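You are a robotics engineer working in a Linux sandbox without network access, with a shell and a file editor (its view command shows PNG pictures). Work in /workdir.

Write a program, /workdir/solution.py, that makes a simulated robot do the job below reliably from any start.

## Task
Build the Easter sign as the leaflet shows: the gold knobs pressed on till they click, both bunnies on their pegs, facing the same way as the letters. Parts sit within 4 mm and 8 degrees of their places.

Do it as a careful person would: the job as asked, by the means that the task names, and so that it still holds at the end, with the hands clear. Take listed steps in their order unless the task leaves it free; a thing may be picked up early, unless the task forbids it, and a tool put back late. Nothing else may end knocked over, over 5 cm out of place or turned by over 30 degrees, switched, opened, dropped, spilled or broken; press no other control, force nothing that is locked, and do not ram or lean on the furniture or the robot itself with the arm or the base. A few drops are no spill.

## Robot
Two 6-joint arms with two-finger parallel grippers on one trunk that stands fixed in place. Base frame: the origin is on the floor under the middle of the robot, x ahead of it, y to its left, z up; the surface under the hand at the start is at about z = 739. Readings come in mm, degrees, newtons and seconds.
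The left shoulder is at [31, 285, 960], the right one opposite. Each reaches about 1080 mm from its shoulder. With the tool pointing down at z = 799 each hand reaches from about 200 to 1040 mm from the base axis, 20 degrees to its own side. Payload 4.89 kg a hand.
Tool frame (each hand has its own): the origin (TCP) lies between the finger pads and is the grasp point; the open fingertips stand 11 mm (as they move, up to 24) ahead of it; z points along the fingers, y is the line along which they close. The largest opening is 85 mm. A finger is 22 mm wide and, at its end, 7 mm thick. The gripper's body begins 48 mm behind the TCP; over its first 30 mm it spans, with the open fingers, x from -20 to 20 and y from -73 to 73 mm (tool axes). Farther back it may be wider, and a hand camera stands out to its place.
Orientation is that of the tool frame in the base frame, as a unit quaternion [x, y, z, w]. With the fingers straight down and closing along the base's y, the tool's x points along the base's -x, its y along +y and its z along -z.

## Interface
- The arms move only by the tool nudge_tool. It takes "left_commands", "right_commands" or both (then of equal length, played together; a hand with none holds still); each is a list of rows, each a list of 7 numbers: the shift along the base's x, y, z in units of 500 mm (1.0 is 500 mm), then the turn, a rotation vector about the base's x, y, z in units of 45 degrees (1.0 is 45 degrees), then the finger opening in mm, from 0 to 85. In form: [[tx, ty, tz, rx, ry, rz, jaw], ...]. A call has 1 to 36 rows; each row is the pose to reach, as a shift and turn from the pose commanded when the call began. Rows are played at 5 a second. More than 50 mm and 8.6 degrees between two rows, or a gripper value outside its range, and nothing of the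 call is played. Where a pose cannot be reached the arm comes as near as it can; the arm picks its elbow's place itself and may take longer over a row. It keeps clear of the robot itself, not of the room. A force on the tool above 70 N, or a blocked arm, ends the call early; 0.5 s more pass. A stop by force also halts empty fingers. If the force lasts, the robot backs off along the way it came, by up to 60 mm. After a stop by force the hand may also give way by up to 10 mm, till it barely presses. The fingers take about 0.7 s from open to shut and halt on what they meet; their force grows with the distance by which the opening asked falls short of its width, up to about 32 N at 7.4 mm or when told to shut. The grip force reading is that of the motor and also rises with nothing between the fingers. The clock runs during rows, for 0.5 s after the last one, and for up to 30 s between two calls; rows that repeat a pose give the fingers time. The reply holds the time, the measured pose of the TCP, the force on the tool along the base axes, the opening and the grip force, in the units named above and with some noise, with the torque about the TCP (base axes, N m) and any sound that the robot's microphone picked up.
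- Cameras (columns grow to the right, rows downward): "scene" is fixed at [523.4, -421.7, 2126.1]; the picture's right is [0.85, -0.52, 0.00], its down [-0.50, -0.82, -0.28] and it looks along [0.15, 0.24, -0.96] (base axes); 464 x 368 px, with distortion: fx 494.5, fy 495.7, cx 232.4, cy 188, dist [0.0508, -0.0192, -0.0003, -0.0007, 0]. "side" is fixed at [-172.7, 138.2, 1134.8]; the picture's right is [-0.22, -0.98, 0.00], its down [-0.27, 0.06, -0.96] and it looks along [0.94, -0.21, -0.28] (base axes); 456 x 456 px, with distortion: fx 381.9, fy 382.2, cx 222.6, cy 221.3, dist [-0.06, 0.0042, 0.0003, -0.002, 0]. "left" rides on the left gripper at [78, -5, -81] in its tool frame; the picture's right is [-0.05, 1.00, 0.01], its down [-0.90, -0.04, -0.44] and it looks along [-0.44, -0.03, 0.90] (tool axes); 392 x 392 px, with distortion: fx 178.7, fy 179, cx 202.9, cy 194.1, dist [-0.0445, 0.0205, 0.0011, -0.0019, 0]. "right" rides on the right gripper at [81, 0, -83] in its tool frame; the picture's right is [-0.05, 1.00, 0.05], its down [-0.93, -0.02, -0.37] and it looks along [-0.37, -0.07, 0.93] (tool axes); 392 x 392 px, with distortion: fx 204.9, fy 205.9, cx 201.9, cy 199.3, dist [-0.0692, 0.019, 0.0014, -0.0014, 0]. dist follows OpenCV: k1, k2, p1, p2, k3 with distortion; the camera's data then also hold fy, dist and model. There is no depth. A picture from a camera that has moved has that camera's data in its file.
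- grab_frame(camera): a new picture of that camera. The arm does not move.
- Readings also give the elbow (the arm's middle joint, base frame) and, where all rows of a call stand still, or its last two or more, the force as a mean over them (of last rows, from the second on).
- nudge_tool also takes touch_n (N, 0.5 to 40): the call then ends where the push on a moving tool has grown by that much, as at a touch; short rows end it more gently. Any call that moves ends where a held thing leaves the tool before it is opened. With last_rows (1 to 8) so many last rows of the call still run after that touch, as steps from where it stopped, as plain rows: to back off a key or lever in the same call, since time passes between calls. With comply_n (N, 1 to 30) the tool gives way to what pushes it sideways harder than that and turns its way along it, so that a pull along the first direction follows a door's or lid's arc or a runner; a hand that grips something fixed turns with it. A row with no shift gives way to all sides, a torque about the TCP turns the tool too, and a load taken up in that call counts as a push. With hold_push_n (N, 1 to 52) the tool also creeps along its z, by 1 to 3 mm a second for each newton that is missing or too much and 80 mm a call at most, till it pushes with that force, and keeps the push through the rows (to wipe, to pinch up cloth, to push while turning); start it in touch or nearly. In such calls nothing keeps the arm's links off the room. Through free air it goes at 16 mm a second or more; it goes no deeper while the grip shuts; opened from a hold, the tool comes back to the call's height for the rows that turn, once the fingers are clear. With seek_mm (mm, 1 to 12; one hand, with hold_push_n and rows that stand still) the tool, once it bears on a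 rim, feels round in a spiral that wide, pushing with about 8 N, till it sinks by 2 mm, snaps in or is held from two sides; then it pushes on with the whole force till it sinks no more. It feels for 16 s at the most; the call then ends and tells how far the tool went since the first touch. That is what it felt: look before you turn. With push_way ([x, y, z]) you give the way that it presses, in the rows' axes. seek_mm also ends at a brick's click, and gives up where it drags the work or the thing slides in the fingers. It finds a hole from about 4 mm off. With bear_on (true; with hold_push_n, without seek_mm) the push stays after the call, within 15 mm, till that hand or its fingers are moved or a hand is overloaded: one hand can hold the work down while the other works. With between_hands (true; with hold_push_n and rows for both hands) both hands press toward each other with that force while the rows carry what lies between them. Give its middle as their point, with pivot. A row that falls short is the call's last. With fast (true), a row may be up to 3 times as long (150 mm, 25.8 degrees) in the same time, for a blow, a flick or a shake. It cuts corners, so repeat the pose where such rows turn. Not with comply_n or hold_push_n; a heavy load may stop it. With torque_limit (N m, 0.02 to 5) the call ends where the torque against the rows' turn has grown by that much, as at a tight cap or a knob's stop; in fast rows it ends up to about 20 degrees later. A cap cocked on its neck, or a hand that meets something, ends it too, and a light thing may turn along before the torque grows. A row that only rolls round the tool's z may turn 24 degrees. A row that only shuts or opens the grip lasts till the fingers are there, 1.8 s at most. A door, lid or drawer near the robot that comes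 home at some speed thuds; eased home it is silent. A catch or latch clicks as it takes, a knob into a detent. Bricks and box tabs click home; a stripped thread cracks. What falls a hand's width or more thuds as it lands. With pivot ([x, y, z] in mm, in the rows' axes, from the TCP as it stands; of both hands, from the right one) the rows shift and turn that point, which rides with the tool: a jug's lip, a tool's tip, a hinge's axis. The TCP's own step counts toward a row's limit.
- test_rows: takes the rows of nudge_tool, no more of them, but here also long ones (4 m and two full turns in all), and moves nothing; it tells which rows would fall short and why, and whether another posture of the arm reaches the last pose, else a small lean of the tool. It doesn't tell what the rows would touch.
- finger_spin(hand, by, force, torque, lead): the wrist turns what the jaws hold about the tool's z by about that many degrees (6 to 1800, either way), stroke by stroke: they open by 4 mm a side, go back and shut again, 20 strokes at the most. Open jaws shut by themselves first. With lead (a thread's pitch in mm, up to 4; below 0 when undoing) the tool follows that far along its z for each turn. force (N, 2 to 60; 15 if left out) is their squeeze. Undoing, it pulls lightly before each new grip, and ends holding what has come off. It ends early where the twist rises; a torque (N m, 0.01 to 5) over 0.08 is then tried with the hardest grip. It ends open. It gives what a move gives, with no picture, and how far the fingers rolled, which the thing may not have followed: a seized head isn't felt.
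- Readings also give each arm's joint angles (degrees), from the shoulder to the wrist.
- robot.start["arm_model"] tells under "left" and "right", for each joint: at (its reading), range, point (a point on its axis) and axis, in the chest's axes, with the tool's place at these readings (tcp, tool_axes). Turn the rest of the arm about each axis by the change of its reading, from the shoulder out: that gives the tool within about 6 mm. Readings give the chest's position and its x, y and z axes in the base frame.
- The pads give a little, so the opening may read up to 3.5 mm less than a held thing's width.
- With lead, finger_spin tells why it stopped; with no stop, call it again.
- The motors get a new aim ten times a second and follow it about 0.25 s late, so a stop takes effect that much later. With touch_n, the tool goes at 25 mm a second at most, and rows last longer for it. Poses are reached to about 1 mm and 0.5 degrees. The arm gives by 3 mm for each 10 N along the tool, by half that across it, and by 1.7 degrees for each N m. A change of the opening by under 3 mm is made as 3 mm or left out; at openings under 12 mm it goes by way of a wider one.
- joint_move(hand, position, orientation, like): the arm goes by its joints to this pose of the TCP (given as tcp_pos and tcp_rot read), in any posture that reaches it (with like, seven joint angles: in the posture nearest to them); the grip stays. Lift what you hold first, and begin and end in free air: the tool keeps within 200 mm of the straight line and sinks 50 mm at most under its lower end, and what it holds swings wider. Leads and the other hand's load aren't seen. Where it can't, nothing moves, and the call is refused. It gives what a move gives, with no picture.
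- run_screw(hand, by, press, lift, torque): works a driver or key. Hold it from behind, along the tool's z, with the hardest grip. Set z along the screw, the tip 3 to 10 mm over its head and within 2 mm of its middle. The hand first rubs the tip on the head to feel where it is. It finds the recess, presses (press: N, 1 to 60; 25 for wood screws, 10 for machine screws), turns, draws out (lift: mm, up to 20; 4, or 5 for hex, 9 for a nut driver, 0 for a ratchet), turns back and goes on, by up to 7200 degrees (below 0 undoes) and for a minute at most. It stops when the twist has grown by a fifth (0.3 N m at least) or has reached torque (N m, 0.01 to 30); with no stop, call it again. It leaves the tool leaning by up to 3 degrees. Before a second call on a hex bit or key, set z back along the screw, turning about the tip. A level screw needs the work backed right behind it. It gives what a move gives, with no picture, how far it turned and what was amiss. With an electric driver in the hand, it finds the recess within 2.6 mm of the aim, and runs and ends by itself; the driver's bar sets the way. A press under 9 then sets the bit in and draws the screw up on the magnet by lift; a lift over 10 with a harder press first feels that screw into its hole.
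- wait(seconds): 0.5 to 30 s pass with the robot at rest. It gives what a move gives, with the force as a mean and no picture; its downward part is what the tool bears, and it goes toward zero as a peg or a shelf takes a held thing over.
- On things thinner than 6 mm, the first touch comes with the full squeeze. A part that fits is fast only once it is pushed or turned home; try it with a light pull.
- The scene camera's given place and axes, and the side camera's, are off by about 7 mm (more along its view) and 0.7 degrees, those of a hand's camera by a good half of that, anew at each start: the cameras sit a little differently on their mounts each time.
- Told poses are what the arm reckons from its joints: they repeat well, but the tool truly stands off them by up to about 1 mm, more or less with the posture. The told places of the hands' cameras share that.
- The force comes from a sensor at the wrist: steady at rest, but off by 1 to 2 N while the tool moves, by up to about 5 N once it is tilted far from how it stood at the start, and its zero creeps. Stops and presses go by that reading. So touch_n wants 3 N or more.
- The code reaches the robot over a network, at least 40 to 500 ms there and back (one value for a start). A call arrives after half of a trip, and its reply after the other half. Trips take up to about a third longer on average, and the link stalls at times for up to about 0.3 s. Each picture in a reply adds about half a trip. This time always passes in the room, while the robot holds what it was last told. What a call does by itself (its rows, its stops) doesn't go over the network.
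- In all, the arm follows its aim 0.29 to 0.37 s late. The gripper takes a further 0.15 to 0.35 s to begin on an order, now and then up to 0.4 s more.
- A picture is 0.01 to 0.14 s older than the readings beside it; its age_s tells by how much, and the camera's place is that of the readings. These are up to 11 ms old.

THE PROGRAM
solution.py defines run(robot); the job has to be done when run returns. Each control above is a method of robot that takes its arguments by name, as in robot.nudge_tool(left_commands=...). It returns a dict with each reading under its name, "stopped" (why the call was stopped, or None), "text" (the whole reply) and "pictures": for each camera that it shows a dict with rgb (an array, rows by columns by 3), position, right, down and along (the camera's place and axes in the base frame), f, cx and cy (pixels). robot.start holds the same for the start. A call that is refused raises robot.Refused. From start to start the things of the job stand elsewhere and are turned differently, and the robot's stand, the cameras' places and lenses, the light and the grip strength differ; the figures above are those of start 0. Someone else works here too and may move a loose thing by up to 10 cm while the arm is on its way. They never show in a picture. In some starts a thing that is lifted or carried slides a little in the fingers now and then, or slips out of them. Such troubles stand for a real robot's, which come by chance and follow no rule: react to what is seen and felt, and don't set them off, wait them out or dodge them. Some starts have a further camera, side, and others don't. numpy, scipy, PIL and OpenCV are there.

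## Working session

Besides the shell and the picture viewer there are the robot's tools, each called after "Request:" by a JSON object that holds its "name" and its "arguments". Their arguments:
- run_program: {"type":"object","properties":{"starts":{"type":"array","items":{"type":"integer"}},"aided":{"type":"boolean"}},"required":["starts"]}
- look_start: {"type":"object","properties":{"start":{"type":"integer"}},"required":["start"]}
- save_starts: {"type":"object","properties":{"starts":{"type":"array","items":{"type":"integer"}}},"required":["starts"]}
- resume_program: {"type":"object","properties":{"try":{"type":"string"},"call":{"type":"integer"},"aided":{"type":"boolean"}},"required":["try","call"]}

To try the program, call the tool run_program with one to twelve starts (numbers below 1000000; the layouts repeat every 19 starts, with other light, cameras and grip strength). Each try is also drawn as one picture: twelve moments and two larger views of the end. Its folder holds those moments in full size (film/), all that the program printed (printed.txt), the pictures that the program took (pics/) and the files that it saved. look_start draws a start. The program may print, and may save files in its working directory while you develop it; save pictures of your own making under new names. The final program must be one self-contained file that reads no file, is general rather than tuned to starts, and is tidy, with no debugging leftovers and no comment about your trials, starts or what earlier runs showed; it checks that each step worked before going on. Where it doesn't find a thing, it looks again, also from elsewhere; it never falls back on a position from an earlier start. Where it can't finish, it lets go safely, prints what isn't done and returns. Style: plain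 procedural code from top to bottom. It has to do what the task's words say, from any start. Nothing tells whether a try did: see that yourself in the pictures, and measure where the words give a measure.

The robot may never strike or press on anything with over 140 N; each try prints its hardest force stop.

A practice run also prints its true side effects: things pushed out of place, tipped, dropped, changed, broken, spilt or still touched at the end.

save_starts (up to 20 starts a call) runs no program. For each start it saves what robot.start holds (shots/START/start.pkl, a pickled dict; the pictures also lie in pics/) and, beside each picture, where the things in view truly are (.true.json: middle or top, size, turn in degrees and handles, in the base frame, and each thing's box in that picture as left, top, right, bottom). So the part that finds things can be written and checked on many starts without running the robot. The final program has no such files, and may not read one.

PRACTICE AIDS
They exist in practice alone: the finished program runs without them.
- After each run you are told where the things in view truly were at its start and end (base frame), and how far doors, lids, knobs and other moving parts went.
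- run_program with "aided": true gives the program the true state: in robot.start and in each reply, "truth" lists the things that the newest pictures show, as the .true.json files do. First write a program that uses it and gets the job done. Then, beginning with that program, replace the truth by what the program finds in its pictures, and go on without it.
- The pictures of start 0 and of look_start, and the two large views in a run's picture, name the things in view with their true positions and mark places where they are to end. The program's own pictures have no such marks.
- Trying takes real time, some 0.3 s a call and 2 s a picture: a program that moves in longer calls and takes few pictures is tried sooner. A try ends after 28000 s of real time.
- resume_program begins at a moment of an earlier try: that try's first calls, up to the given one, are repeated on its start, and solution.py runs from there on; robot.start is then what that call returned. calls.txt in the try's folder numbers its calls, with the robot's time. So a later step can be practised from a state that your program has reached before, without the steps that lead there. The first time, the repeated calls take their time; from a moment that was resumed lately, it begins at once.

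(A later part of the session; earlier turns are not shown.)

```bash
cd /workdir && wc -l src/*.py && cat src/a_geom.py src/b_parts.py
```

```text
  193 src/a_geom.py
  112 src/b_parts.py
  171 src/c_vision.py
  269 src/d_motion.py
  285 src/e_find.py
  167 src/f_setup.py
  125 src/g_plan.py
  292 src/h_handle.py
  130 src/i_run.py
 1744 total
"""Builds the Easter sign: posts, rail, knobs, pickets, letters, bunnies.

Lengths are mm and angles degrees. Poses are 4 x 4 matrices. The sign's own frame has its origin
in the middle of the base's top, x to the reader's right, y toward the leaflet and z up.
"""
import functools
import itertools
from types import SimpleNamespace

import cv2
import numpy as np
from scipy import ndimage
from scipy.sparse.csgraph import dijkstra
from scipy.spatial import ConvexHull
from scipy.spatial.transform import Rotation

HANDS = ("left", "right")
UP = np.array([0.0, 0.0, 1.0])


# ---------------------------------------------------------------- poses

def shift(x=0.0, y=0.0, z=0.0):
    pose = np.eye(4)
    pose[:3, 3] = x, y, z
    return pose


def turn(x=0.0, y=0.0, z=0.0):
    pose = np.eye(4)
    pose[:3, :3] = cv2.Rodrigues(np.radians([x, y, z]))[0]
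    return pose


def frame(axes, origin):
    pose = shift(*origin)
    pose[:3, :3] = axes
    return pose


def aligning(start, end):
    """The shortest turn that takes one direction to another."""
    return frame(Rotation.align_vectors([end], [start])[0].as_matrix(), (0, 0, 0))


def twist(step):
    return shift(*step[:3]) @ turn(*step[3:6])


def inverse(pose):
    return np.linalg.inv(pose)


def carry(pose, points):
    return np.asarray(points, float) @ pose[:3, :3].T + pose[:3, 3]


def unit(vectors):
    return vectors / np.maximum(np.linalg.norm(vectors, axis=-1, keepdims=True), 1e-9)


def difference(start, end):
    """The shift and the rotation vector, along the outer axes, that take start to end."""
    rotation = Rotation.from_matrix(end[:3, :3] @ start[:3, :3].T)
    return end[:3, 3] - start[:3, 3], rotation.as_rotvec(degrees=True)


def apart(start, end):
    return tuple(float(np.linalg.norm(part)) for part in difference(start, end))


def moved(pose, way, rotation=(0.0, 0.0, 0.0)):
    return frame(turn(*rotation)[:3, :3] @ pose[:3, :3], pose[:3, 3] + way)


def steps(start, end, stride, swing):
    way, rotation = difference(start, end)
    count = int(max(np.linalg.norm(way) / stride, np.linalg.norm(rotation) / swing)) + 1
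    return [moved(start, way * k / count, rotation * k / count) for k in range(1, count + 1)]


def lean(pose):
    return float(np.degrees(np.arccos(np.clip(pose[2, 2], -1, 1))))


# ---------------------------------------------------------------- shapes, as unions of convex pieces

def box(x0, x1, y0, y1, z0, z1):
    return np.array(list(itertools.product((x0, x1), (y0, y1), (z0, z1))), float)


def stack(*levels):
    """A piece through rectangles (half width, half depth, z)."""
    return np.array([(a * x, b * y, z) for x, y, z in levels for a in (-1, 1) for b in (-1, 1)], float)


def circle(x, y, radius, z, count=16):
    angles = np.arange(count) * 2 * np.pi / count
    return np.c_[x + radius * np.cos(angles), y + radius * np.sin(angles), np.full(count, float(z))]


def rectangle(x, y, width, depth, z):
    return np.array([(x + a * width / 2, y + b * depth / 2, z) for a, b in ((-1, -1), (1, -1), (1, 1), (-1, 1))])


def lathe(*levels):
    """A round piece through circles (radius, z)."""
    return np.vstack([circle(0, 0, radius, z) for radius, z in levels])


def prism(outline, half_depth=6.0):
    return np.array([(x, y, z) for x, z in outline for y in (-half_depth, half_depth)], float)


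def stroke(path, width=8.5):
    """The pieces of a letter's stroke along a path of points (x, z)."""
    path = np.array(path, float)
    along = unit(np.diff(path, axis=0))[np.r_[0, 0:len(path) - 1, -1]]
    mitre = unit(along[:-1] + along[1:])
    half = mitre[:, ::-1] * (1, -1) * width / 2 / (mitre * along[1:]).sum(1, keepdims=True)
    return [prism(np.vstack([(path - half)[k:k + 2], (path + half)[k:k + 2]])) for k in range(len(path) - 1)]


def egg(middle, radii, rotation=(0.0, 0.0, 0.0), count=120):
    k = np.arange(count) + 0.5
    z = 1 - 2 * k / count
    ball = np.c_[np.sqrt(1 - z * z) * np.cos(2.39996 * k), np.sqrt(1 - z * z) * np.sin(2.39996 * k), z]
    return carry(shift(*middle) @ turn(*rotation), ball * radii * (1 + 1.4 / count))


def depth_inside(shape, points):
    """How deep each point lies in each piece; below zero outside."""
    heights = points @ shape["planes"][:, :3].T + shape["planes"][:, 3]
    return -np.maximum.reduceat(heights, shape["first"], axis=1)


def make_shape(pieces, rims=(), spacing=2.0, trim=()):
    """Pieces, their face planes, and points along all edges with the normals of the faces that meet there.

    Rims are the outlines of holes in faces that look up. Pieces listed in trim have a colour of their own.
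    """
    planes, samples = [], []

    def sample(a, b, left, right, owner):
        length = np.linalg.norm(b - a)
        count = max(1, int(length / spacing))
        for k in range(count):
            samples.append(np.r_[a + (b - a) * (k + 1) / (count + 1), (b - a) / length, left, right,
                                 owner, length / count])

    for owner, corners in enumerate(pieces):
        hull = ConvexHull(corners)
        planes.append(np.unique(hull.equations.round(5), axis=0))
        for face, (simplex, beside) in enumerate(zip(hull.simplices, hull.neighbors)):
            for k, other in enumerate(beside):
                left, right = hull.equations[face, :3], hull.equations[other, :3]
                if other > face and left @ right < 0.99999:
                    sample(corners[simplex[k - 1]], corners[simplex[k - 2]], left, right, owner)
    for rim in rims:
        for a, b in zip(rim, np.roll(rim, -1, axis=0)):
            sample(a, b, UP, UP, -1)
    shape = {"pieces": list(pieces), "rims": list(rims), "trim": tuple(trim), "planes": np.vstack(planes),
             "first": np.cumsum([0] + [len(p) for p in planes[:-1]])}
    corners = np.vstack(pieces)
    shape["corners"] = corners[ConvexHull(corners).vertices]
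    shape["bulk"] = corners[np.unique((corners @ egg((0, 0, 0), 1 / np.ptp(corners, axis=0), count=60).T).argmax(0))]
    shape["middle"] = (corners.min(0) + corners.max(0)) / 2
    shape["radius"] = np.linalg.norm(corners - shape["middle"], axis=1).max()
    samples = np.array(samples)
    points, left, right = samples[:, :3], samples[:, 6:9], samples[:, 9:12]
    is_trim = np.isin(np.arange(len(pieces)), trim)
    same_paint = is_trim[samples[:, 12].astype(int)][:, None] == is_trim
    buried = depth_inside(shape, points).max(1) > 0.3
    for a, b in ((left, right), (right, left)):
        beyond = points + 0.2 * unit(a - b * (a * b).sum(1, keepdims=True)) - 0.2 * b
        flush = (depth_inside(shape, beyond) > 0) & same_paint & (samples[:, 12:13] != np.arange(len(pieces)))
        buried |= flush.any(1)
    samples = samples[~buried | (samples[:, 12] < 0)]
    shape.update(points=samples[:, :3], along=samples[:, 3:6], left=samples[:, 6:9], right=samples[:, 9:12],
                 owner=samples[:, 12].astype(int), length=samples[:, 13])
    return shape


def blocked(shape, starts, ways):
    """Which of the segments from starts along ways pass through the shape."""
    normals = shape["planes"][:, :3].T
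    height = starts @ normals + shape["planes"][:, 3] + 0.12
    rate = ways @ normals
    rate[np.abs(rate) < 1e-9] = 1e-9
    cut = -height / rate
    enter = np.maximum.reduceat(np.where(rate < 0, cut, 0.0), shape["first"], axis=1)
    leave = np.minimum.reduceat(np.where(rate > 0, cut, 1.0), shape["first"], axis=1)
    return (np.maximum(enter, 0) < np.minimum(leave, 1)).any(1)


# ---------------------------------------------------------------- the kit, at its nominal size

FENCE_Y, LETTER_Y = 36.0, -26.0
POST_X = (-132.0, 132.0)
PICKET_X = (-92.0, -46.0, 0.0, 46.0, 92.0)
LETTER_X = (-105.0, -63.0, -21.0, 21.0, 63.0, 105.0)
MAT_Z, TABLE_Z = -26.0, -34.0
BASE_RIMS = ([rectangle(x, FENCE_Y, 17.05, 17.05, 0) for x in POST_X]
             + [rectangle(x, FENCE_Y, 27.3, 7.2, 0) for x in PICKET_X]
             + [rectangle(x, LETTER_Y, 35.4, 13.35, 0) for x in LETTER_X])
BASE_PLATE = box(-200, 200, -60, 60, MAT_Z, 0)
PEGS = ((-170.0, -12.0, 0.0), (170.0, -12.0, 0.0))
SLOT_DEPTH, RAIL_Z, KNOB_Z, BUNNY_YAW = 14.0, 55.0, 63.0, 5.0
ENTRY = {"rail": 18, "knob": 10, "picket": KNOB_Z + SLOT_DEPTH, "bunny": 12}
TABLE, MAT = box(-642, 642, -287, 600, -70, TABLE_Z), box(-410.4, 410.4, -240, 90, TABLE_Z, MAT_Z)
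HOLDERS = [box(237.3, 373.3, -112, 72, MAT_Z, -14), box(-294.2, -246.2, -134, 82, MAT_Z, -10),
           box(-382.5, -334.5, -36, 82, MAT_Z, -10), box(-75, -65, -140, -100, MAT_Z, -14),
           box(65, 75, -140, -100, MAT_Z, -14)]
TRAY_RIMS = [rectangle(x, y, 35.4, 13.4, -14) for x in (265.3, 345.3) for y in (-95, -20, 55)]
SEATS = {"picket": [(-270.4, 57.5 - 45 * k, MAT_Z) for k in range(5)],
         "post": [(-355.8, 50, MAT_Z), (-355.8, -15, MAT_Z)], "rail": [(0, -120, -14)],
         **dict.fromkeys("EASTR", [(*rim[:, :2].mean(0), MAT_Z) for rim in TRAY_RIMS])}
LEAFLET = np.array([(x, y, z) for x in (-210, 210) for y, z in ((0, 0), (148.5, 257.2), (185, -3))], float)
EASEL = np.vstack([LEAFLET, LEAFLET * (1, 1, 0) - 10 * UP])

# Name, kind and colour: log(red / green), log(blue / green) and log(brightness). The plainest to see come first.
WHITE, GOLD, PINK, PURPLE = (0.0, 0.0, 5.0), (0.16, -0.8, 4.5), (0.46, 0.23, 4.8), (0.17, 0.46, 4.8)
KIT = ([("pink E", "E", PINK), ("purple E", "E", PURPLE), ("green S", "S", (-0.43, -0.28, 4.75)),
        ("blue T", "T", (-0.33, 0.25, 4.9)), ("yellow A", "A", (0.12, -0.84, 4.7)),
        ("orange R", "R", (0.41, -0.82, 4.6)), ("black bunny", "bunny", (-0.06, 0.02, 3.4))]
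       + [("knob", "knob", GOLD)] * 2 + [("picket", "picket", WHITE)] * 5 + [("post", "post", WHITE)] * 2
       + [("rail", "rail", (0.11, -0.17, 5.2)), ("beige bunny", "bunny", (0.15, -0.26, 4.65))])
SYMMETRY = {"post": 4, "rail": 2, "knob": 12, "picket": 2, "A": 2, "T": 2}

# Where a part can be pinched: the axis along which the jaws close, the middle, the width and a cost.
LETTER_GRIPS = [(1, (0, 0, 40), 12, 0), (1, (0, 0, 56), 12, 5), (1, (0, 0, 9), 12, 20), (0, (0, 0, 11.5), 34, 20),
                (2, (0, 0, 30.75), 61.5, 35)]
GRIPS = {"post": [(1, (0, 0, 48), 16, 0), (1, (0, 0, 20), 16, 30)],
         "rail": [(1, (x, 0, 2), 20, abs(x) / 2) for x in (0, -30, 30)],
         "knob": [(1, (0, 0, 8.6), 22.2, 0)], "bunny": [(0, (0, -5, 11.5), 35.6, 0), (0, (0, -17.7, 29), 27.8, 30)],
         "picket": [(1, (0, 0, 90), 6, 0), (1, (0, 0, 20), 6, 30)] + [(0, (0, 0, z), 26, 20) for z in (90, 55, 20)],
         **dict.fromkeys("EASTR", LETTER_GRIPS)}


def kit_shapes(scale):
    """Each kind of part, upright and facing the reader, with the origin in the middle of its foot."""
    tab = stack((15.5, 4.5, 0), (17, 6, 1.8), (17, 6, 16))
    leg = prism([(-17, 16), (-8.2, 16), (2.7, 61.5), (-6.1, 61.5)])
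    hook = np.array([(13.3, 13.2), (6.3, 18.2), (0, 18.7), (-6.3, 18), (-10.9, 13.9), (-11.4, 7.9), (-6.4, 2.6)])
    bowl = [(2.2 + 9.3 * np.cos(a), 47.6 + 9.6 * np.sin(a)) for a in np.radians(np.arange(90, -91, -30))]
    foot = egg((13.3, -14.6, 2), (4.2, 8.6, 5.6), (0, -9, 5), 30)
    bunny = [egg((0, 0.4, 8.5), (17.9, 20.6, 19.7), (10, 0, 0), 160), egg((0, -17.7, 29.1), (13.9, 14.9, 12.6), (16, 0, 0), 90),
             egg((2.8, -6.4, 47.1), (4.9, 6.6, 11.4), count=40), egg((-6, -0.5, 42.1), (3.9, 6, 6.5), (-21, 0, 0), 30),
             egg((0.8, 4, 43.7), (7.6, 5.2, 2.8), (-19, -5, 11), 30), egg((0, 20, 13.1), (5, 4.2, 4.7), count=24),
             egg((0, -30.8, 28.8), (2.3, 2.6, 2.6), count=14), egg((0, -18.6, 11.6), (10, 7, 5), count=24),
             foot, foot * (-1, 1, 1)]
    kinds = {
        "base": ([BASE_PLATE] + [lathe((5.2, 0), (5.2, 9), (3.6, 11.7)) + peg for peg in PEGS], BASE_RIMS, ()),
        "mat": ([MAT] + HOLDERS, TRAY_RIMS, ()),
        "post": ([stack((6.5, 6.5, 0), (8, 8, 1.8), (8, 8, 69)), lathe((4, 69), (4, 85), (3, 87))], (), (1,)),
        "rail": ([box(-145, 145, -10, 10, 0, 8)],
                 [rectangle(x, 0, 27.6, 7.6, 8) for x in PICKET_X] + [circle(x, 0, 4.7, 8) for x in POST_X], ()),
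        "knob": ([lathe(*[(11.25 * np.cos(a), 8.6 + 11.2 * np.sin(a)) for a in np.linspace(-0.875, 1.43, 9)])], (), ()),
        "picket": ([stack((11.5, 1.8, 0), (13, 3, 1.8), (13, 3, 105), (0.1, 3, 118))], (), ()),
        "E": ([tab, box(-15.7, -7, -6, 6, 16, 61.5), box(-7, 16.5, -6, 6, 52.9, 61.5),
               box(-7, 11.4, -6, 6, 34.3, 43.1), box(-7, 16.5, -6, 6, 16, 24.6)], (), (0,)),
        "A": ([tab, leg, leg * (-1, 1, 1), box(-8, 8, -6, 6, 26.1, 35.3)], (), (0,)),
        "S": ([tab] + stroke(np.vstack([hook, -hook[::-1]]) + (0, 38.8), 8.4), (), (0,)),
        "T": ([tab, box(-16.8, 16.8, -6, 6, 53, 61.5), box(-4.3, 4.3, -6, 6, 16, 53)], (), (0,)),
        "R": ([tab, box(-15.8, -7.2, -6, 6, 16, 61.5), prism([(-6, 37), (4.6, 37), (16.8, 16), (6.8, 16)])]
              + stroke([(-7.2, 57.2), *bowl, (-7.2, 38)], 8.6), (), (0,)),
        "bunny": ([np.maximum(piece, (-99, -99, 0)) for piece in bunny], (), ())}
    return {kind: make_shape([piece * scale for piece in pieces], [rim * scale for rim in rims],
                             4.0 if rims else 2.0, trim) for kind, (pieces, rims, trim) in kinds.items()}


def bench_shape(shapes, mat_pose):
    """The base together with the mat and its holders."""
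    pieces, rims = (shapes["base"][key] + [carry(mat_pose, item) for item in shapes["mat"][key]]
                    for key in ("pieces", "rims"))
    return make_shape(pieces, rims, 4.0)


# ---------------------------------------------------------------- the robot's own build

def tip_reach(jaw):
    """How far the fingertips stand ahead of the TCP."""
    return float(np.sqrt(57.5 ** 2 - (jaw / 2 - 5.7) ** 2) - 33.0)


def gripper_pieces(jaw):
    """Both pads, then the linkages, the body and the camera, in the tool frame."""
    half, tip = jaw / 2, tip_reach(jaw)
    knuckle = np.array([half + 7.5, tip - 44.5])
    heel = knuckle + (18, -6.5)
    swing = 0.699 - np.arcsin((knuckle[0] - 13.2) / 57.5)
    crank = np.array([30.6 + 31.8 * np.cos(swing - 0.129), -83.5 + 31.8 * np.sin(swing - 0.129)])

    def link(width, *ends):
        return np.vstack([np.roll(circle(y, z, 6.5, x, 8), 1, axis=1) for y, z in ends for x in (-width, width)])

    finger = [box(-11, 11, half, half + 7.5, tip - 37.5, tip),
              box(-7.5, 7.5, half + 7, half + 14.5, knuckle[1], tip - 8),
              link(13.5, knuckle, heel), link(19.5, knuckle, (13.2, -77.5)),
              link(13.5, heel, crank), link(13.5, crank, (30.6, -83.5))]
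    body = np.vstack([circle(0, 0, 40, -150), circle(0, 0, 40, -92), stack((30, 36, -66), (21, 21, -48))])
    return ([piece * (1, side, 1) for piece in finger for side in (1, -1)]
            + [body, box(-56, -30, -17, 17, -128, -82),
               prism([(62, -82), (96, -72), (106, -92), (98, -104), (70, -112)], 19),
               prism([(70, -90), (75, -110), (36, -132), (36, -105)], 10)])
```

```bash
cd /workdir && cat src/d_motion.py src/e_find.py
```

```text
# ---------------------------------------------------------------- reach and clearance

def pointing(yaw=0.0, tilt=0.0):
    """Fingers down with the camera toward the reader, tilted away from the camera, then turned."""
    return turn(z=yaw) @ turn(x=tilt) @ frame([[0, -1, 0], [-1, 0, 0], [0, 0, -1]], (0, 0, 0))


def shoulder(job, hand):
    return carry(job.mount[hand], (60, 420 if hand == "left" else -420, 960))


def bearing(job, hand, point):
    """The yaw at which the hand looks away from its shoulder."""
    way = point - shoulder(job, hand)
    return np.degrees(np.arctan2(-way[0], way[1])) + (10 if hand == "left" else -10)


def posture(job, hand, pose, margin=1):
    """Balls (x, y, z, radius) that cover the arm for a pose of the tool, or None if it is out of reach.

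    Poses to stop at keep a margin from the joints' limits, so that there is always a way on from them.
    """
    side = 1 if hand == "left" else -1
    root, ahead = shoulder(job, hand), pose[:3, 2]
    wrist = pose[:3, 3] - 242 * ahead - root
    if np.hypot(*wrist[:2]) < 245 + 10 * margin:
        return None
    heading = np.arctan2(wrist[1], wrist[0]) + side * np.arcsin(134 / np.hypot(*wrist[:2]))
    out, across = turn(z=np.degrees(heading))[:3, :2].T
    link = unit(np.cross(ahead, across))
    bend = wrist - 100 * link
    span = np.hypot(bend @ out, bend[2])
    if (abs(span - 498) > 312 - 5 * margin or abs(ahead @ across) > 0.91 - 0.02 * margin
            or pose[:3, 0] @ link > 0.978 - 0.02 * margin):
        return None
    pitch = np.arctan2(bend @ out, bend[2]) - np.arccos((425 ** 2 + span ** 2 - 392 ** 2) / (850 * span))
    elbow, end = 425 * (np.sin(pitch) * out + np.cos(pitch) * UP), bend + side * 127 * across
    balls = [(elbow, 72), ((elbow + end) / 2, 52), (elbow * 0.25 + end * 0.75, 52), (end, 83), (bend, 64),
             ((bend + end) / 2, 52), (wrist, 64), (wrist + 50 * ahead, 50), (wrist + 90 * ahead, 50)]
    return np.array([[*(root + middle), radius] for middle, radius in balls])


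def skin(pieces, spacing, padding=0.0):
    """Small balls along the edges and over the faces of pieces."""
    balls = []
    for piece in pieces:
        for a, b, c in piece[ConvexHull(piece).simplices]:
            count = int(np.linalg.norm([a - b, b - c, c - a], axis=1).max() / spacing) + 1
            balls += [a + ((b - a) * i + (c - a) * k) / count for i in range(count + 1) for k in range(count + 1 - i)]
    balls = np.array(balls)
    balls = np.vstack([balls[np.unique(np.round(balls / spacing), axis=0, return_index=True)[1]], *pieces])
    return np.c_[balls, np.full(len(balls), padding)]


@functools.lru_cache(maxsize=None)
def gripper_skin(jaw):
    pieces = gripper_pieces(jaw)
    return np.vstack([skin(pieces[:4], 4), skin(pieces[4:12], 7), skin(pieces[12:], 14, 3)])


def obstacle(corners):
    return np.unique(ConvexHull(corners).equations.round(4), axis=0), corners.min(0), corners.max(0)


def obstacles(job, but=None):
    """The room's fixtures and all parts whose place is known."""
    return job.fixtures + [obstacle(carry(part.pose, part.shape["bulk"])) for part in job.parts
                           if part.pose is not None and part is not but]


def clearance(balls, pose, around, enough=30.0):
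    points, radii = carry(pose, balls[:, :3]), balls[:, 3]
    low, high = points.min(0) - radii.max(), points.max(0) + radii.max()
    for planes, least, most in around:
        if (least - high).max() < enough and (low - most).max() < enough:
            enough = min(enough, ((planes[:, :3] @ points.T + planes[:, 3:]).max(0) - radii).min())
    return enough


def leeway(job, hand, poses, balls, around, least=0.0, margin=1):
    """The smallest gap that the hand's balls keep over some poses; below zero also if the arm can't get there."""
    for pose in poses:
        arm = posture(job, hand, pose, margin)
        if arm is None or clearance(arm, np.eye(4), around, 1.0) < 0:
            return -99.0
    gap = 30.0
    for pose in poses:
        gap = clearance(balls, pose, around, gap)
        if gap < least:
            break
    return gap


def route(job, hand, start, goal, balls, gap):
    """Corners of a short free way, by places over both its ends and over the mat. None if there is none."""
    around, rises = obstacles(job), (0, 30, 60, 100, 150, 220)
    nodes = [moved(pose, rise * UP) for pose in (start, goal) for rise in rises]
    for point in itertools.product((-330, -110, 110, 330), (-190, -50), (140, 250)):
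        nodes += [shift(*point) @ pointing(bearing(job, hand, np.array(point)) + roll) for roll in (-90, 0, 90)]
    places, axes = np.array(nodes)[:, :3, 3], np.array(nodes)[:, :3, :3].reshape(-1, 9)
    lengths = 30 + np.linalg.norm(places[:, None] - places, axis=2) + 60 * np.arccos(np.clip(axes @ axes.T / 2 - 0.5, -1, 1))
    roomy = [leeway(job, hand, [node], balls, around, gap, 0) >= gap for node in nodes]

    @functools.lru_cache(maxsize=None)
    def free(a, b):
        if a // len(rises) == b // len(rises) < 2:
            return leeway(job, hand, steps(nodes[a], nodes[b], 12, 8), balls, around * (a // len(rises)), 0, 0) > 0
        return roomy[a] and roomy[b] and leeway(job, hand, steps(nodes[a], nodes[b], 1.5 * gap, 0.8 * gap),
                                                balls, around, gap, 0) >= gap

    while True:
        onward = dijkstra(lengths, indices=len(rises), return_predecessors=True)[1]
        path = [0]
        while onward[path[-1]] >= 0:
            path.append(onward[path[-1]])
        barred = [(a, b) for a, b in zip(path, path[1:]) if not free(a, b)]
        if not barred:
            return [nodes[k] for k in path[1:]] or None
        for a, b in barred:
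            lengths[b, a] = 0


# ---------------------------------------------------------------- moving and looking

DROOP, HOVER = 20.0, 24.0


def told_tool(job, hand):
    return frame(Rotation.from_quat(job.reply[hand + "_tcp_rot"]).as_matrix(), job.reply[hand + "_tcp_pos"])


def tool(job, hand):
    return job.mount[hand] @ told_tool(job, hand)


def opening(job, hand):
    return float(job.reply[hand + "_finger_gap"])


def force(job, hand):
    return job.mount[hand][:3, :3] @ job.reply.get(hand + "_mean force", job.reply[hand + "_wrist_force"])


def drive(job, hand, corners, jaw=None, stride=35.0, swing=8.0, rest=2, **stops):
    """Takes the tool through some poses. True if nothing ended that early.

    Rows count from the pose that was last commanded, so job.aim keeps track of that one.
    """
    job.jaw[hand] = float(job.jaw[hand] if jaw is None else np.clip(jaw, 0, 85))
    start = job.mount[hand] @ job.aim[hand]
    poses = []
    for a, b in zip([start] + corners, corners):
        if max(apart(a, b)) > 0.01:
            leg = steps(a, b, stride, swing)
            poses += leg[:-1] + steps(([a] + leg)[-2], b, stride / 2, swing / 2)
    poses = (poses or [start]) + (poses or [start])[-1:] * rest
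    whole = True
    while poses and whole:
        rows = []
        while poses and len(rows) < 36 and apart(start, poses[0])[1] < 165:
            way, rotation = np.array(difference(start, poses[0])) @ job.mount[hand][:3, :3]
            rows.append([*(way / 500).tolist(), *(rotation / 45).tolist(), job.jaw[hand]])
            last = poses.pop(0)
        job.reply = job.robot.nudge_tool(**{hand + "_commands": rows}, **stops)
        whole = not job.reply["stopped"] and "out of reach" not in job.reply["text"]
        job.clicks += "snap" in job.reply["text"] or "click" in job.reply["text"]
        line = unit(difference(start, last)[0])
        if not whole:
            last = moved(last, line * (difference(last, tool(job, hand))[0] @ line))
        way, rotation = difference(last, tool(job, hand))
        slack = 1.2 + (0.8 if whole else 0.3) * np.linalg.norm(force(job, hand))
        start = moved(last, way * (1 if np.linalg.norm(way) > slack else 0.1),
                      rotation * (1 if np.linalg.norm(rotation) > slack else 0.1))
        job.aim[hand] = inverse(job.mount[hand]) @ start
    return whole


def hand_balls(job, hand, pose):
    """The gripper and what it holds, which may have slid down between the fingers."""
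    loads = [carry(part.held, part.shape["bulk"]) for part in job.parts if part.hand == hand]
    return np.vstack([gripper_skin(round(opening(job, hand)))]
                     + [skin([np.vstack([load, load - DROOP * pose[2, :3]])], 5) for load in loads])


def travel(job, hand, goal):
    """Goes to a pose through free air, with the other arm out of the way."""
    if job.busy not in (None, hand):
        park(job, job.busy)
    job.busy = hand
    start, balls = tool(job, hand), hand_balls(job, hand, goal)
    wide = route(job, hand, start, goal, balls, 10)
    path = wide or route(job, hand, start, goal, balls, 4)
    if path is None:
        raise RuntimeError("no free way for the %s hand" % hand)
    pace = {} if wide else {"stride": 10, "swing": 4}
    if not drive(job, hand, path, **pace) or max(apart(tool(job, hand), goal)) > 5:
        raise RuntimeError("the %s hand was held up: %s" % (hand, job.reply["stopped"] or "it fell short"))


def park(job, hand):
    side = 1 if hand == "left" else -1
    job.busy = hand
    for y in (340, 280, 220):
        pose = job.mount[hand] @ shift(350, side * y, 1130) @ turn(y=180)
        if leeway(job, hand, [pose], gripper_skin(84), job.fixtures) > 0:
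            travel(job, hand, pose)
            break
    job.busy = None


def eye_pose(job, view):
    hand = view["hand"]
    return job.stand[hand] @ view["told"] @ inverse(job.told_eye[hand]) @ job.eye[hand]


def aim_view(job, view):
    """Sets a hand view's place from the calibration, trued up on the bench, and masks the gripper in it."""
    hand = view["hand"]
    view["camera"] = eye_pose(job, view)
    view["hidden"] = grow(silhouette(view, gripper_pieces(view["jaw"])[:13], inverse(job.eye[hand])), 3)
    view["cast"], drift = job.cast[hand], np.eye(4)
    if job.screens:
        wrist = view["camera"] @ inverse(job.eye[hand])
        view["screens"] = [(part.shape, wrist @ part.held if part.hand else part.pose) for part in job.parts
                           if part.hand == hand or part.pose is not None]
        drift = fit(*job.screens[0], [view], [0.3, 0.3, 0.3, 0.05, 0.05, 0.05], (1.5, 1, 1), shift(*wrist[:2, 3]))
    job.mount[hand] = inverse(drift) @ job.stand[hand]
    view["camera"] = inverse(drift) @ view["camera"]
    view["tool"] = view["camera"] @ inverse(job.eye[hand])
    return view


def photograph(job, hand):
    """A picture from a hand that has come to rest."""
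    for _ in range(3):
        view = make_view(job.robot.grab_frame(camera=hand)["pictures"][hand])
        view.update(hand=hand, jaw=opening(job, hand), told_eye=inverse(told_tool(job, hand)) @ view["told"])
        if apart(view["told_eye"], job.told_eye[hand])[0] < 0.6:
            break
        drive(job, hand, [])
    return aim_view(job, view)


def vantage(job, hand, aim, yaw, distance, slant, lowest=-20.0):
    """A free pose from which the hand's camera looks down on a point, leaning no more than it must."""
    around = obstacles(job)
    heading, balls = bearing(job, hand, aim), gripper_skin(85)
    choices = itertools.product((0, 12, 24, 36, 48), (0, 20, 45, 80, 130), (0, -50, 50), (0, -25, 25))
    for tilt, back, aside, roll in sorted(choices, key=lambda c: c[0] + c[1] / 2 + abs(c[2]) / 20 + abs(c[3]) / 2):
        far = distance + back
        pose = (shift(*aim) @ turn(z=heading + aside) @ turn(x=tilt) @ pointing(yaw + roll - heading - aside)
                @ shift(slant * far - 80, 0, 82 - far))
        if pose[2, 3] > lowest and leeway(job, hand, [pose], balls, around, 15) >= 15:
            return pose
    return None


def survey(job, hand, offset=(0.0, 0.0), yaw=0.0, distance=290.0):
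    """Pictures of the hand's half of the table."""
    views = []
    for x, y in ((90, -190), (250, -190), (410, -190), (410, -20), (410, 150), (270, 150), (250, -20), (90, 0)):
        aim = np.array([(x + offset[0]) * (-1 if hand == "left" else 1), y + offset[1], -20])
        pose = vantage(job, hand, aim, yaw, distance, 0.2, 140)
        if pose is not None:
            travel(job, hand, pose)
            views.append(photograph(job, hand))
    return views


# ---------------------------------------------------------------- finding parts

FAIR, SURE = 0.5, 0.62


def tones(rgb):
    return np.log(rgb + 12) @ np.array([[1, 0, 1 / 3], [-1, -1, 1 / 3], [0, 1, 1 / 3]], np.float32)


def likeness(view, colour):
    """From 0 to 1, how much more each pixel looks like a colour than like the picture as a whole."""
    if "tones" not in view:
        view["tones"] = tones(view["smooth"]) - view["cast"]
        bins = np.clip((view["tones"] - (-1, -2, 2.4)) * (30, 20, 6), 0, (63, 63, 19)).astype(int)
        counts = np.zeros((64, 64, 20))
        np.add.at(counts, tuple(bins[view["hidden"] == 0].T), 3600 / (view["hidden"] == 0).sum())
        view["common"] = ndimage.gaussian_filter(counts, 1)[tuple(np.moveaxis(bins, 2, 0))] + 0.03
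    if view.get("colour") != colour:
        strength = np.hypot(*colour[:2])
        a, b = (colour[0] / strength, colour[1] / strength) if strength else (0, 1)
        spread = np.array([0.07 + 0.3 * strength, 0.05 + 0.05 * strength, 0.45]) + 0.06 * (colour[2] < 4)
        off = (view["tones"] - colour) @ np.array([[a, -b, 0], [b, a, 0], [0, 0, 1]]) / spread
        odds = (1 + (off ** 2).sum(2) / 7) ** -5 / (14 * spread.prod() * view["common"])
        view["colour"], view["like"] = colour, np.clip((np.log(odds) + 2) / 5, 0, 1).astype(np.float32)
    return view["like"] * (1 - view["hidden"])


def glance(view, image, points):
    """An image's values at points of the room, and which of these points are in view."""
    local = carry(inverse(view["camera"]), points)
    pixels = project(view, local)
    pixels = pixels if pixels.ndim == 3 else pixels[None]
    shown = (read(view["hidden"], pixels, cv2.INTER_NEAREST, 1) == 0) & (local[..., 2] > 20)
    return read(image, pixels), shown


def screened(job, views, part):
    """The views, knowing what else may stand in front of a part."""
    screens = job.screens + [(other.shape, other.pose) for other in job.parts
                             if other is not part and other.pose is not None]
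    for view in views:
        view["screens"] = screens
    return views


def showing(views, shape, pose, count=4, least=0.3):
    """The views that show a shape best, among those that show at least some share of its outline."""
    sizes = []
    for view in views:
        local = inverse(view["camera"]) @ pose
        sight = inverse(local)[:3, 3] - shape["middle"]
        ahead = shift(z=np.linalg.norm(sight)) @ aligning(sight, -UP)
        bare = dict(view, screens=(), hidden=0 * view["hidden"], f=50, fy=50)
        share = (shape["length"][seen_edges(shape, local, view)].sum()
                 / (shape["length"][seen_edges(shape, ahead @ shift(*-shape["middle"]), bare)].sum() + 1))
        sizes.append(share / np.linalg.norm(sight) if share > least and np.linalg.norm(sight) < 450 else 0)
    return [views[k] for k in np.argsort(sizes)[::-1][:count] if sizes[k] > 0]


def paint_score(part, pose, views):
    """How well the part's colour fills its outline, but for where its trim is in front."""
    total, area, pieces = 0.0, 10.0, part.shape["pieces"]
    painted = [piece for k, piece in enumerate(pieces) if k not in part.shape["trim"]]
    for view in views:
        local = inverse(view["camera"]) @ pose
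        sight = inverse(local)[:3, 3] - part.shape["middle"]
        trim = [pieces[k] for k in part.shape["trim"] if (pieces[k].mean(0) - part.shape["middle"]) @ sight > 0]
        rows, columns = np.nonzero(silhouette(view, painted, local) > view["hidden"] | silhouette(view, trim, local))
        if len(rows):
            total += np.quantile(likeness(view, part.colour)[rows, columns], 0.6) * len(rows)
            area += len(rows)
    return total / area


def blobs(job, part, views, count):
    """The points over the table where several views show a patch of the part's colour."""
    x, y, z = np.arange(-620, 621, 5.0), np.arange(-300, 401, 5.0), np.arange(-26, 80, 12.0)
    grid = np.stack(np.meshgrid(x, y, z, indexing="ij"), -1)
    total, seen = 0.0, 1.0
    for view in views:
        known = view["hidden"].copy()
        for shape, pose in view["screens"][1:]:
            known |= grow(silhouette(view, shape["pieces"], inverse(view["camera"]) @ pose), 2)
        like = likeness(view, part.colour) * (1 - known)
        size = (7 if part.kind == "bunny" else 4) * view["f"] / view["camera"][2, 3]
        patch = cv2.GaussianBlur(like, (0, 0), size) - 0.8 * cv2.GaussianBlur(like, (0, 0), 4 * size)
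        if "grid" not in view:
            view["grid"] = project(view, carry(inverse(view["camera"]), grid)).reshape(len(x), -1, 2).astype(np.float32)
        values = read(np.dstack([np.sqrt(np.maximum(patch, 0)), np.ones_like(patch)]) * (1 - known[..., None]), view["grid"])
        total, seen = total + values[..., 0], seen + values[..., 1]
    merit = (total / seen).reshape(grid.shape[:3]) - 0.001 * np.maximum(z - part.shape["middle"][2] + 26, 0)
    for _ in range(count):
        point = grid[np.unravel_index(merit.argmax(), merit.shape)]
        if merit.max() > 0.15:
            yield point
        merit[np.linalg.norm((grid - point) * (1, 1, 0.4), axis=3) < 22] = 0


def resting_turns(shape):
    """The ways in which a shape can lie on a level top, upright first."""
    volumes = [ConvexHull(piece).volume for piece in shape["pieces"]]
    weight = np.average([piece.mean(0) for piece in shape["pieces"]], axis=0, weights=volumes)
    faces = ConvexHull(shape["corners"] - weight).equations
    downs = [-UP]
    for face in faces[np.argsort(-faces[:, 3])]:
        steady = face[3] > -40 and (faces[:, :3] @ (-face[3] * face[:3]) + faces[:, 3]).max() < 0.1
        if steady and (np.array(downs) @ face[:3]).max() < 0.96:
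            downs.append(face[:3])
    return [aligning(down, -UP) for down in downs]


def edge_directions(image):
    """The doubled direction of an image's edges as two components, and their energy."""
    dx, dy = (np.atleast_3d(cv2.Sobel(image, cv2.CV_32F, k, 1 - k, scale=0.125)) for k in (1, 0))
    return np.dstack([(dx * dx - dy * dy).sum(2), 2 * (dx * dy).sum(2)]), (dx * dx + dy * dy).sum(2)


def try_turns(part, views, point, turns):
    """Slides the part's outline over plans of the views, near a point. Gives the best few poses."""
    shape = part.shape
    grain = max(1.3, shape["radius"] / 50)
    play, half = int(shape["radius"] / grain), int(1.3 * shape["radius"] / grain) + 3
    line = np.arange(-play - half, play + half + 1) * grain
    plan = np.dstack([*np.meshgrid(line, line), np.zeros((len(line),) * 2)]) + point
    places = np.vstack([plan[half:-half, half:-half] + UP * z for z in np.arange(-24, 25, 4)])
    sights = []
    for view in views:
        image, shown = glance(view, view["image"], plan)
        directions, energy = edge_directions(image)
        directions /= (energy + 0.7 * cv2.GaussianBlur(energy, (0, 0), 2.5) + 8)[..., None]
        features = np.dstack([glance(view, likeness(view, part.colour), plan)[0] - 0.3, directions])
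        lens = view["camera"][:3, 3] - point

        def flatten(points, lens=lens):
            return (lens[:2] + (points - lens)[..., :2] * lens[2] / np.maximum(lens[2] - points[..., 2:], 10)) / grain
        sights.append((features * grow(shown.astype(np.uint8), -1)[..., None], flatten,
                       (flatten(places - point) + play).astype(np.float32)))
    found = []
    for rotation in turns:
        pose = rotation @ shift(*-shape["middle"])
        merit = 0.0
        for features, flatten, lookup in sights:
            mask = np.zeros((2 * half + 1,) * 2, np.uint8)
            for pieces, ink in ((shape["pieces"], 1), (shape["rims"], 0)):
                for piece in pieces:
                    corners = ((flatten(carry(pose, piece)) + half) * 8).astype(np.int32)
                    cv2.fillConvexPoly(mask, cv2.convexHull(corners), ink, shift=3)
            inside, around = mask.astype(np.float32), (grow(mask, 3) - mask).astype(np.float32)
            directions, energy = edge_directions(cv2.GaussianBlur(inside, (0, 0), 0.7))
            template = np.dstack([0.6 * (inside / (inside.sum() + 1) - around / (around.sum() + 1)), directions / (energy.sum() + 1)])
            merit = merit + cv2.remap(cv2.matchTemplate(features, template, cv2.TM_CCORR), lookup, None, cv2.INTER_LINEAR)
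        merit[places[..., 2] + carry(pose, shape["corners"])[:, 2].min() < TABLE_Z - 4] = -9
        found.append((merit.max(), shift(*places.reshape(-1, 3)[merit.argmax()]) @ pose))
    best = []
    for _, pose in sorted(found, key=lambda item: -item[0]):
        if len(best) < 4 and all(apart(pose, other)[1] > 25 for other in best):
            best.append(pose)
    return best


def rate(part, pose, views):
    """From 0 to about 1, how well the views bear out a pose.

    A bunny's outline hardly shows against its own body, and the rail's colour doesn't set it off from the table.
    """
    edges = edge_score(part.shape, pose, views) / (0.72 if part.kind == "bunny" else 1.0)
    return edges if part.kind == "rail" else edges * min(1.0, 0.3 + 1.6 * paint_score(part, pose, views))


def levelled(shape, pose):
    """The pose nearest to this one in which the shape rests on a level top."""
    top = max((pose[:3, :3] @ rest[2, :3] for rest in resting_turns(shape)), key=lambda axis: axis[2])
    middle = shift(*carry(pose, shape["middle"]))
    return middle @ aligning(top, UP) @ inverse(middle) @ pose


def face_hole(shape, pose, views):
    """A knob's pose, turned so that its hole lies at the dark spot on it. With no such spot the hole faces down."""
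    radius = shape["middle"][2] * 0.87
    centre, directions = carry(pose, radius * UP), unit(egg((0, 0, 0), 1, count=1500))
    darkness, weight = np.zeros(len(directions)), 0.2
    for view in views:
        sight, grey = view["camera"][:3, 3] - centre, view["smooth"][..., :2].sum(2) + 10
        size = int(6 * view["f"] / np.linalg.norm(sight))
        hollow = cv2.GaussianBlur(1 - grey / grow(grow(grey, size), -size), (0, 0), 1)
        values, shown = glance(view, hollow, centre + radius * directions)
        facing = shown[0] * np.clip(5 * directions @ unit(sight) - 0.5, 0, 1)
        darkness, weight = darkness + facing * values[0], weight + facing
    hole = directions[(darkness / weight).argmax()] if (darkness / weight).max() > 0.45 else -UP
    return shift(*centre) @ aligning(-UP, hole) @ shift(z=-radius)


def refit(part, pose, views):
    """Fits a part near a pose, also from poses that look much the same. Gives a score and the pose."""
    def fitted(guess, tilt=2):
        spread = [3, 3, 3] + ([0, 0, 0] if part.kind == "knob" else [tilt, tilt, 4])
        guess = fit(part.shape, guess, views, spread, (4, 3, 2, 1.5, 1, 1))
        return rate(part, guess, views), guess

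    best = fitted(pose)
    if part.kind == "knob":
        return fitted(face_hole(part.shape, best[1], views))
    changes = [turn(*axis * 180) for axis in np.eye(3)] if part.kind in tuple("EASTR") else []
    if part.kind == "rail":
        changes = [shift(x=side * part.shape["rims"][3][:, 0].mean()) for side in (-1, -1, 1, 1)]
    if part.kind == "bunny" or best[0] < SURE:
        changes += [turn(*axis * angle) for axis in np.eye(3) for angle in (-15, 15)]
    middle = shift(*part.shape["middle"])
    for change in changes:
        other = fitted(best[1] @ middle @ change @ inverse(middle))
        if other[0] > best[0] + 0.02:
            best = other
    level = fitted(levelled(part.shape, best[1]), 0)
    return level if level[0] > best[0] - 0.025 else best


def room_for(job, part, pose):
    """Whether the part could be there without sitting inside something else."""
    points = carry(pose, part.shape["points"][::5] * 0.7 + part.shape["middle"] * 0.3)
    sunk = points[:, 2] < TABLE_Z * job.scale
    for shape, place in screened(job, [{}], part)[0]["screens"]:
        sunk |= depth_inside(shape, carry(inverse(place), points)).max(1) > 0
    return bool(sunk.mean() < 0.25)


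def guesses(job, part, views, tumbled):
    """Poses worth a fit: in the part's holder, then at patches of its colour, upright first."""
    seats = [job.mat @ shift(*np.multiply(seat, job.scale)) for seat in SEATS.get(part.kind, ())]
    seats = [(pose, showing(views, part.shape, pose)) for pose in seats if room_for(job, part, pose)]
    for pose, near in sorted(seats, key=lambda seat: -paint_score(part, *seat)):
        yield [pose, pose @ turn(z=180)][:1 if part.kind in SYMMETRY else 2], near
    yaws = np.arange(0, 360 / SYMMETRY.get(part.kind, 1), min(15.0, 450 / part.shape["radius"]))
    turns = [turn(z=yaw) @ rest for rest in resting_turns(part.shape) for yaw in yaws]
    if part.kind == "knob":
        turns = turns[:1]
    elif tumbled:
        turns = [frame(axes, (0, 0, 0)) for axes in Rotation.random(1500, random_state=1).as_matrix()]
    turns = [rotation for rotation in turns if part.kind != "rail" or lean(rotation) < 100]
    points = [carry(pose, part.shape["middle"]) for pose, _ in seats if part.kind not in tuple("EASTR")]
    points += blobs(job, part, views, 3 if tumbled else 7)
    spots = [(point, showing(views, part.shape, shift(*point - part.shape["middle"]))) for point in points]
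    for some, (point, near) in itertools.product((turns[:len(yaws)], turns[len(yaws):]), spots):
        if len(near) > 1:
            yield try_turns(part, near[:3], point, some), near


def search(job, part, views, tumbled=False):
    """Looks for a part anywhere in the views, at rest on a level top or tumbled any way. Gives a score and a pose."""
    views = screened(job, views, part)
    spread = [4, 4, 4] + ([0, 0, 0] if part.kind == "knob" else [10, 10, 10] if tumbled else [2, 2, 8])
    best = (0.0, None)
    for poses, near in guesses(job, part, views, tumbled):
        for pose in poses if len(near) > 1 else ():
            pose = fit(part.shape, fit(part.shape, pose, near, spread, (3, 2, 1.5)), near, spread, (1.5, 1, 1))
            score = rate(part, pose, showing(views, part.shape, pose, 5)) * room_for(job, part, pose)
            best = max(best, (score, pose), key=lambda item: item[0])
        if best[0] > SURE:
            break
    return best


def review(job, views, subject=None, tumbled=False):
    """Checks the loose parts against new views, taken of a subject, and looks in them for the missing ones."""
    for part in job.parts:
        if part.pose is not None and part.place is None:
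            near = showing(screened(job, views, part), part.shape, part.pose, least=0.15 if part is subject else 0.6)
            if len(near) > 1:
                score, pose = refit(part, part.pose, near)
                print("   refit", part.name, part is subject, round(score, 2), np.round(apart(pose, part.pose), 1)) if part is subject or score < FAIR else 0  # DEV
                if score < FAIR * (0.9 if part is subject else 0.6):
                    part.hint, part.pose = carry(part.pose, part.shape["middle"]), None
                elif part is subject or score > SURE:
                    part.pose = pose
    for part in job.parts:
        if part.pose is None and part.hand is None:
            score, pose = search(job, part, views)
            if tumbled and score < SURE:
                score, pose = max((score, pose), search(job, part, views, True), key=lambda item: item[0])
            print("   search", part.name, round(score, 2), pose is not None and P6(pose), len(LOG)) if len(LOG) > 90 or score < SURE else 0  # DEV
            if score > FAIR:
                part.pose = pose
            elif score > 0.6 * FAIR:
                part.hint = carry(pose, part.shape["middle"])
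```

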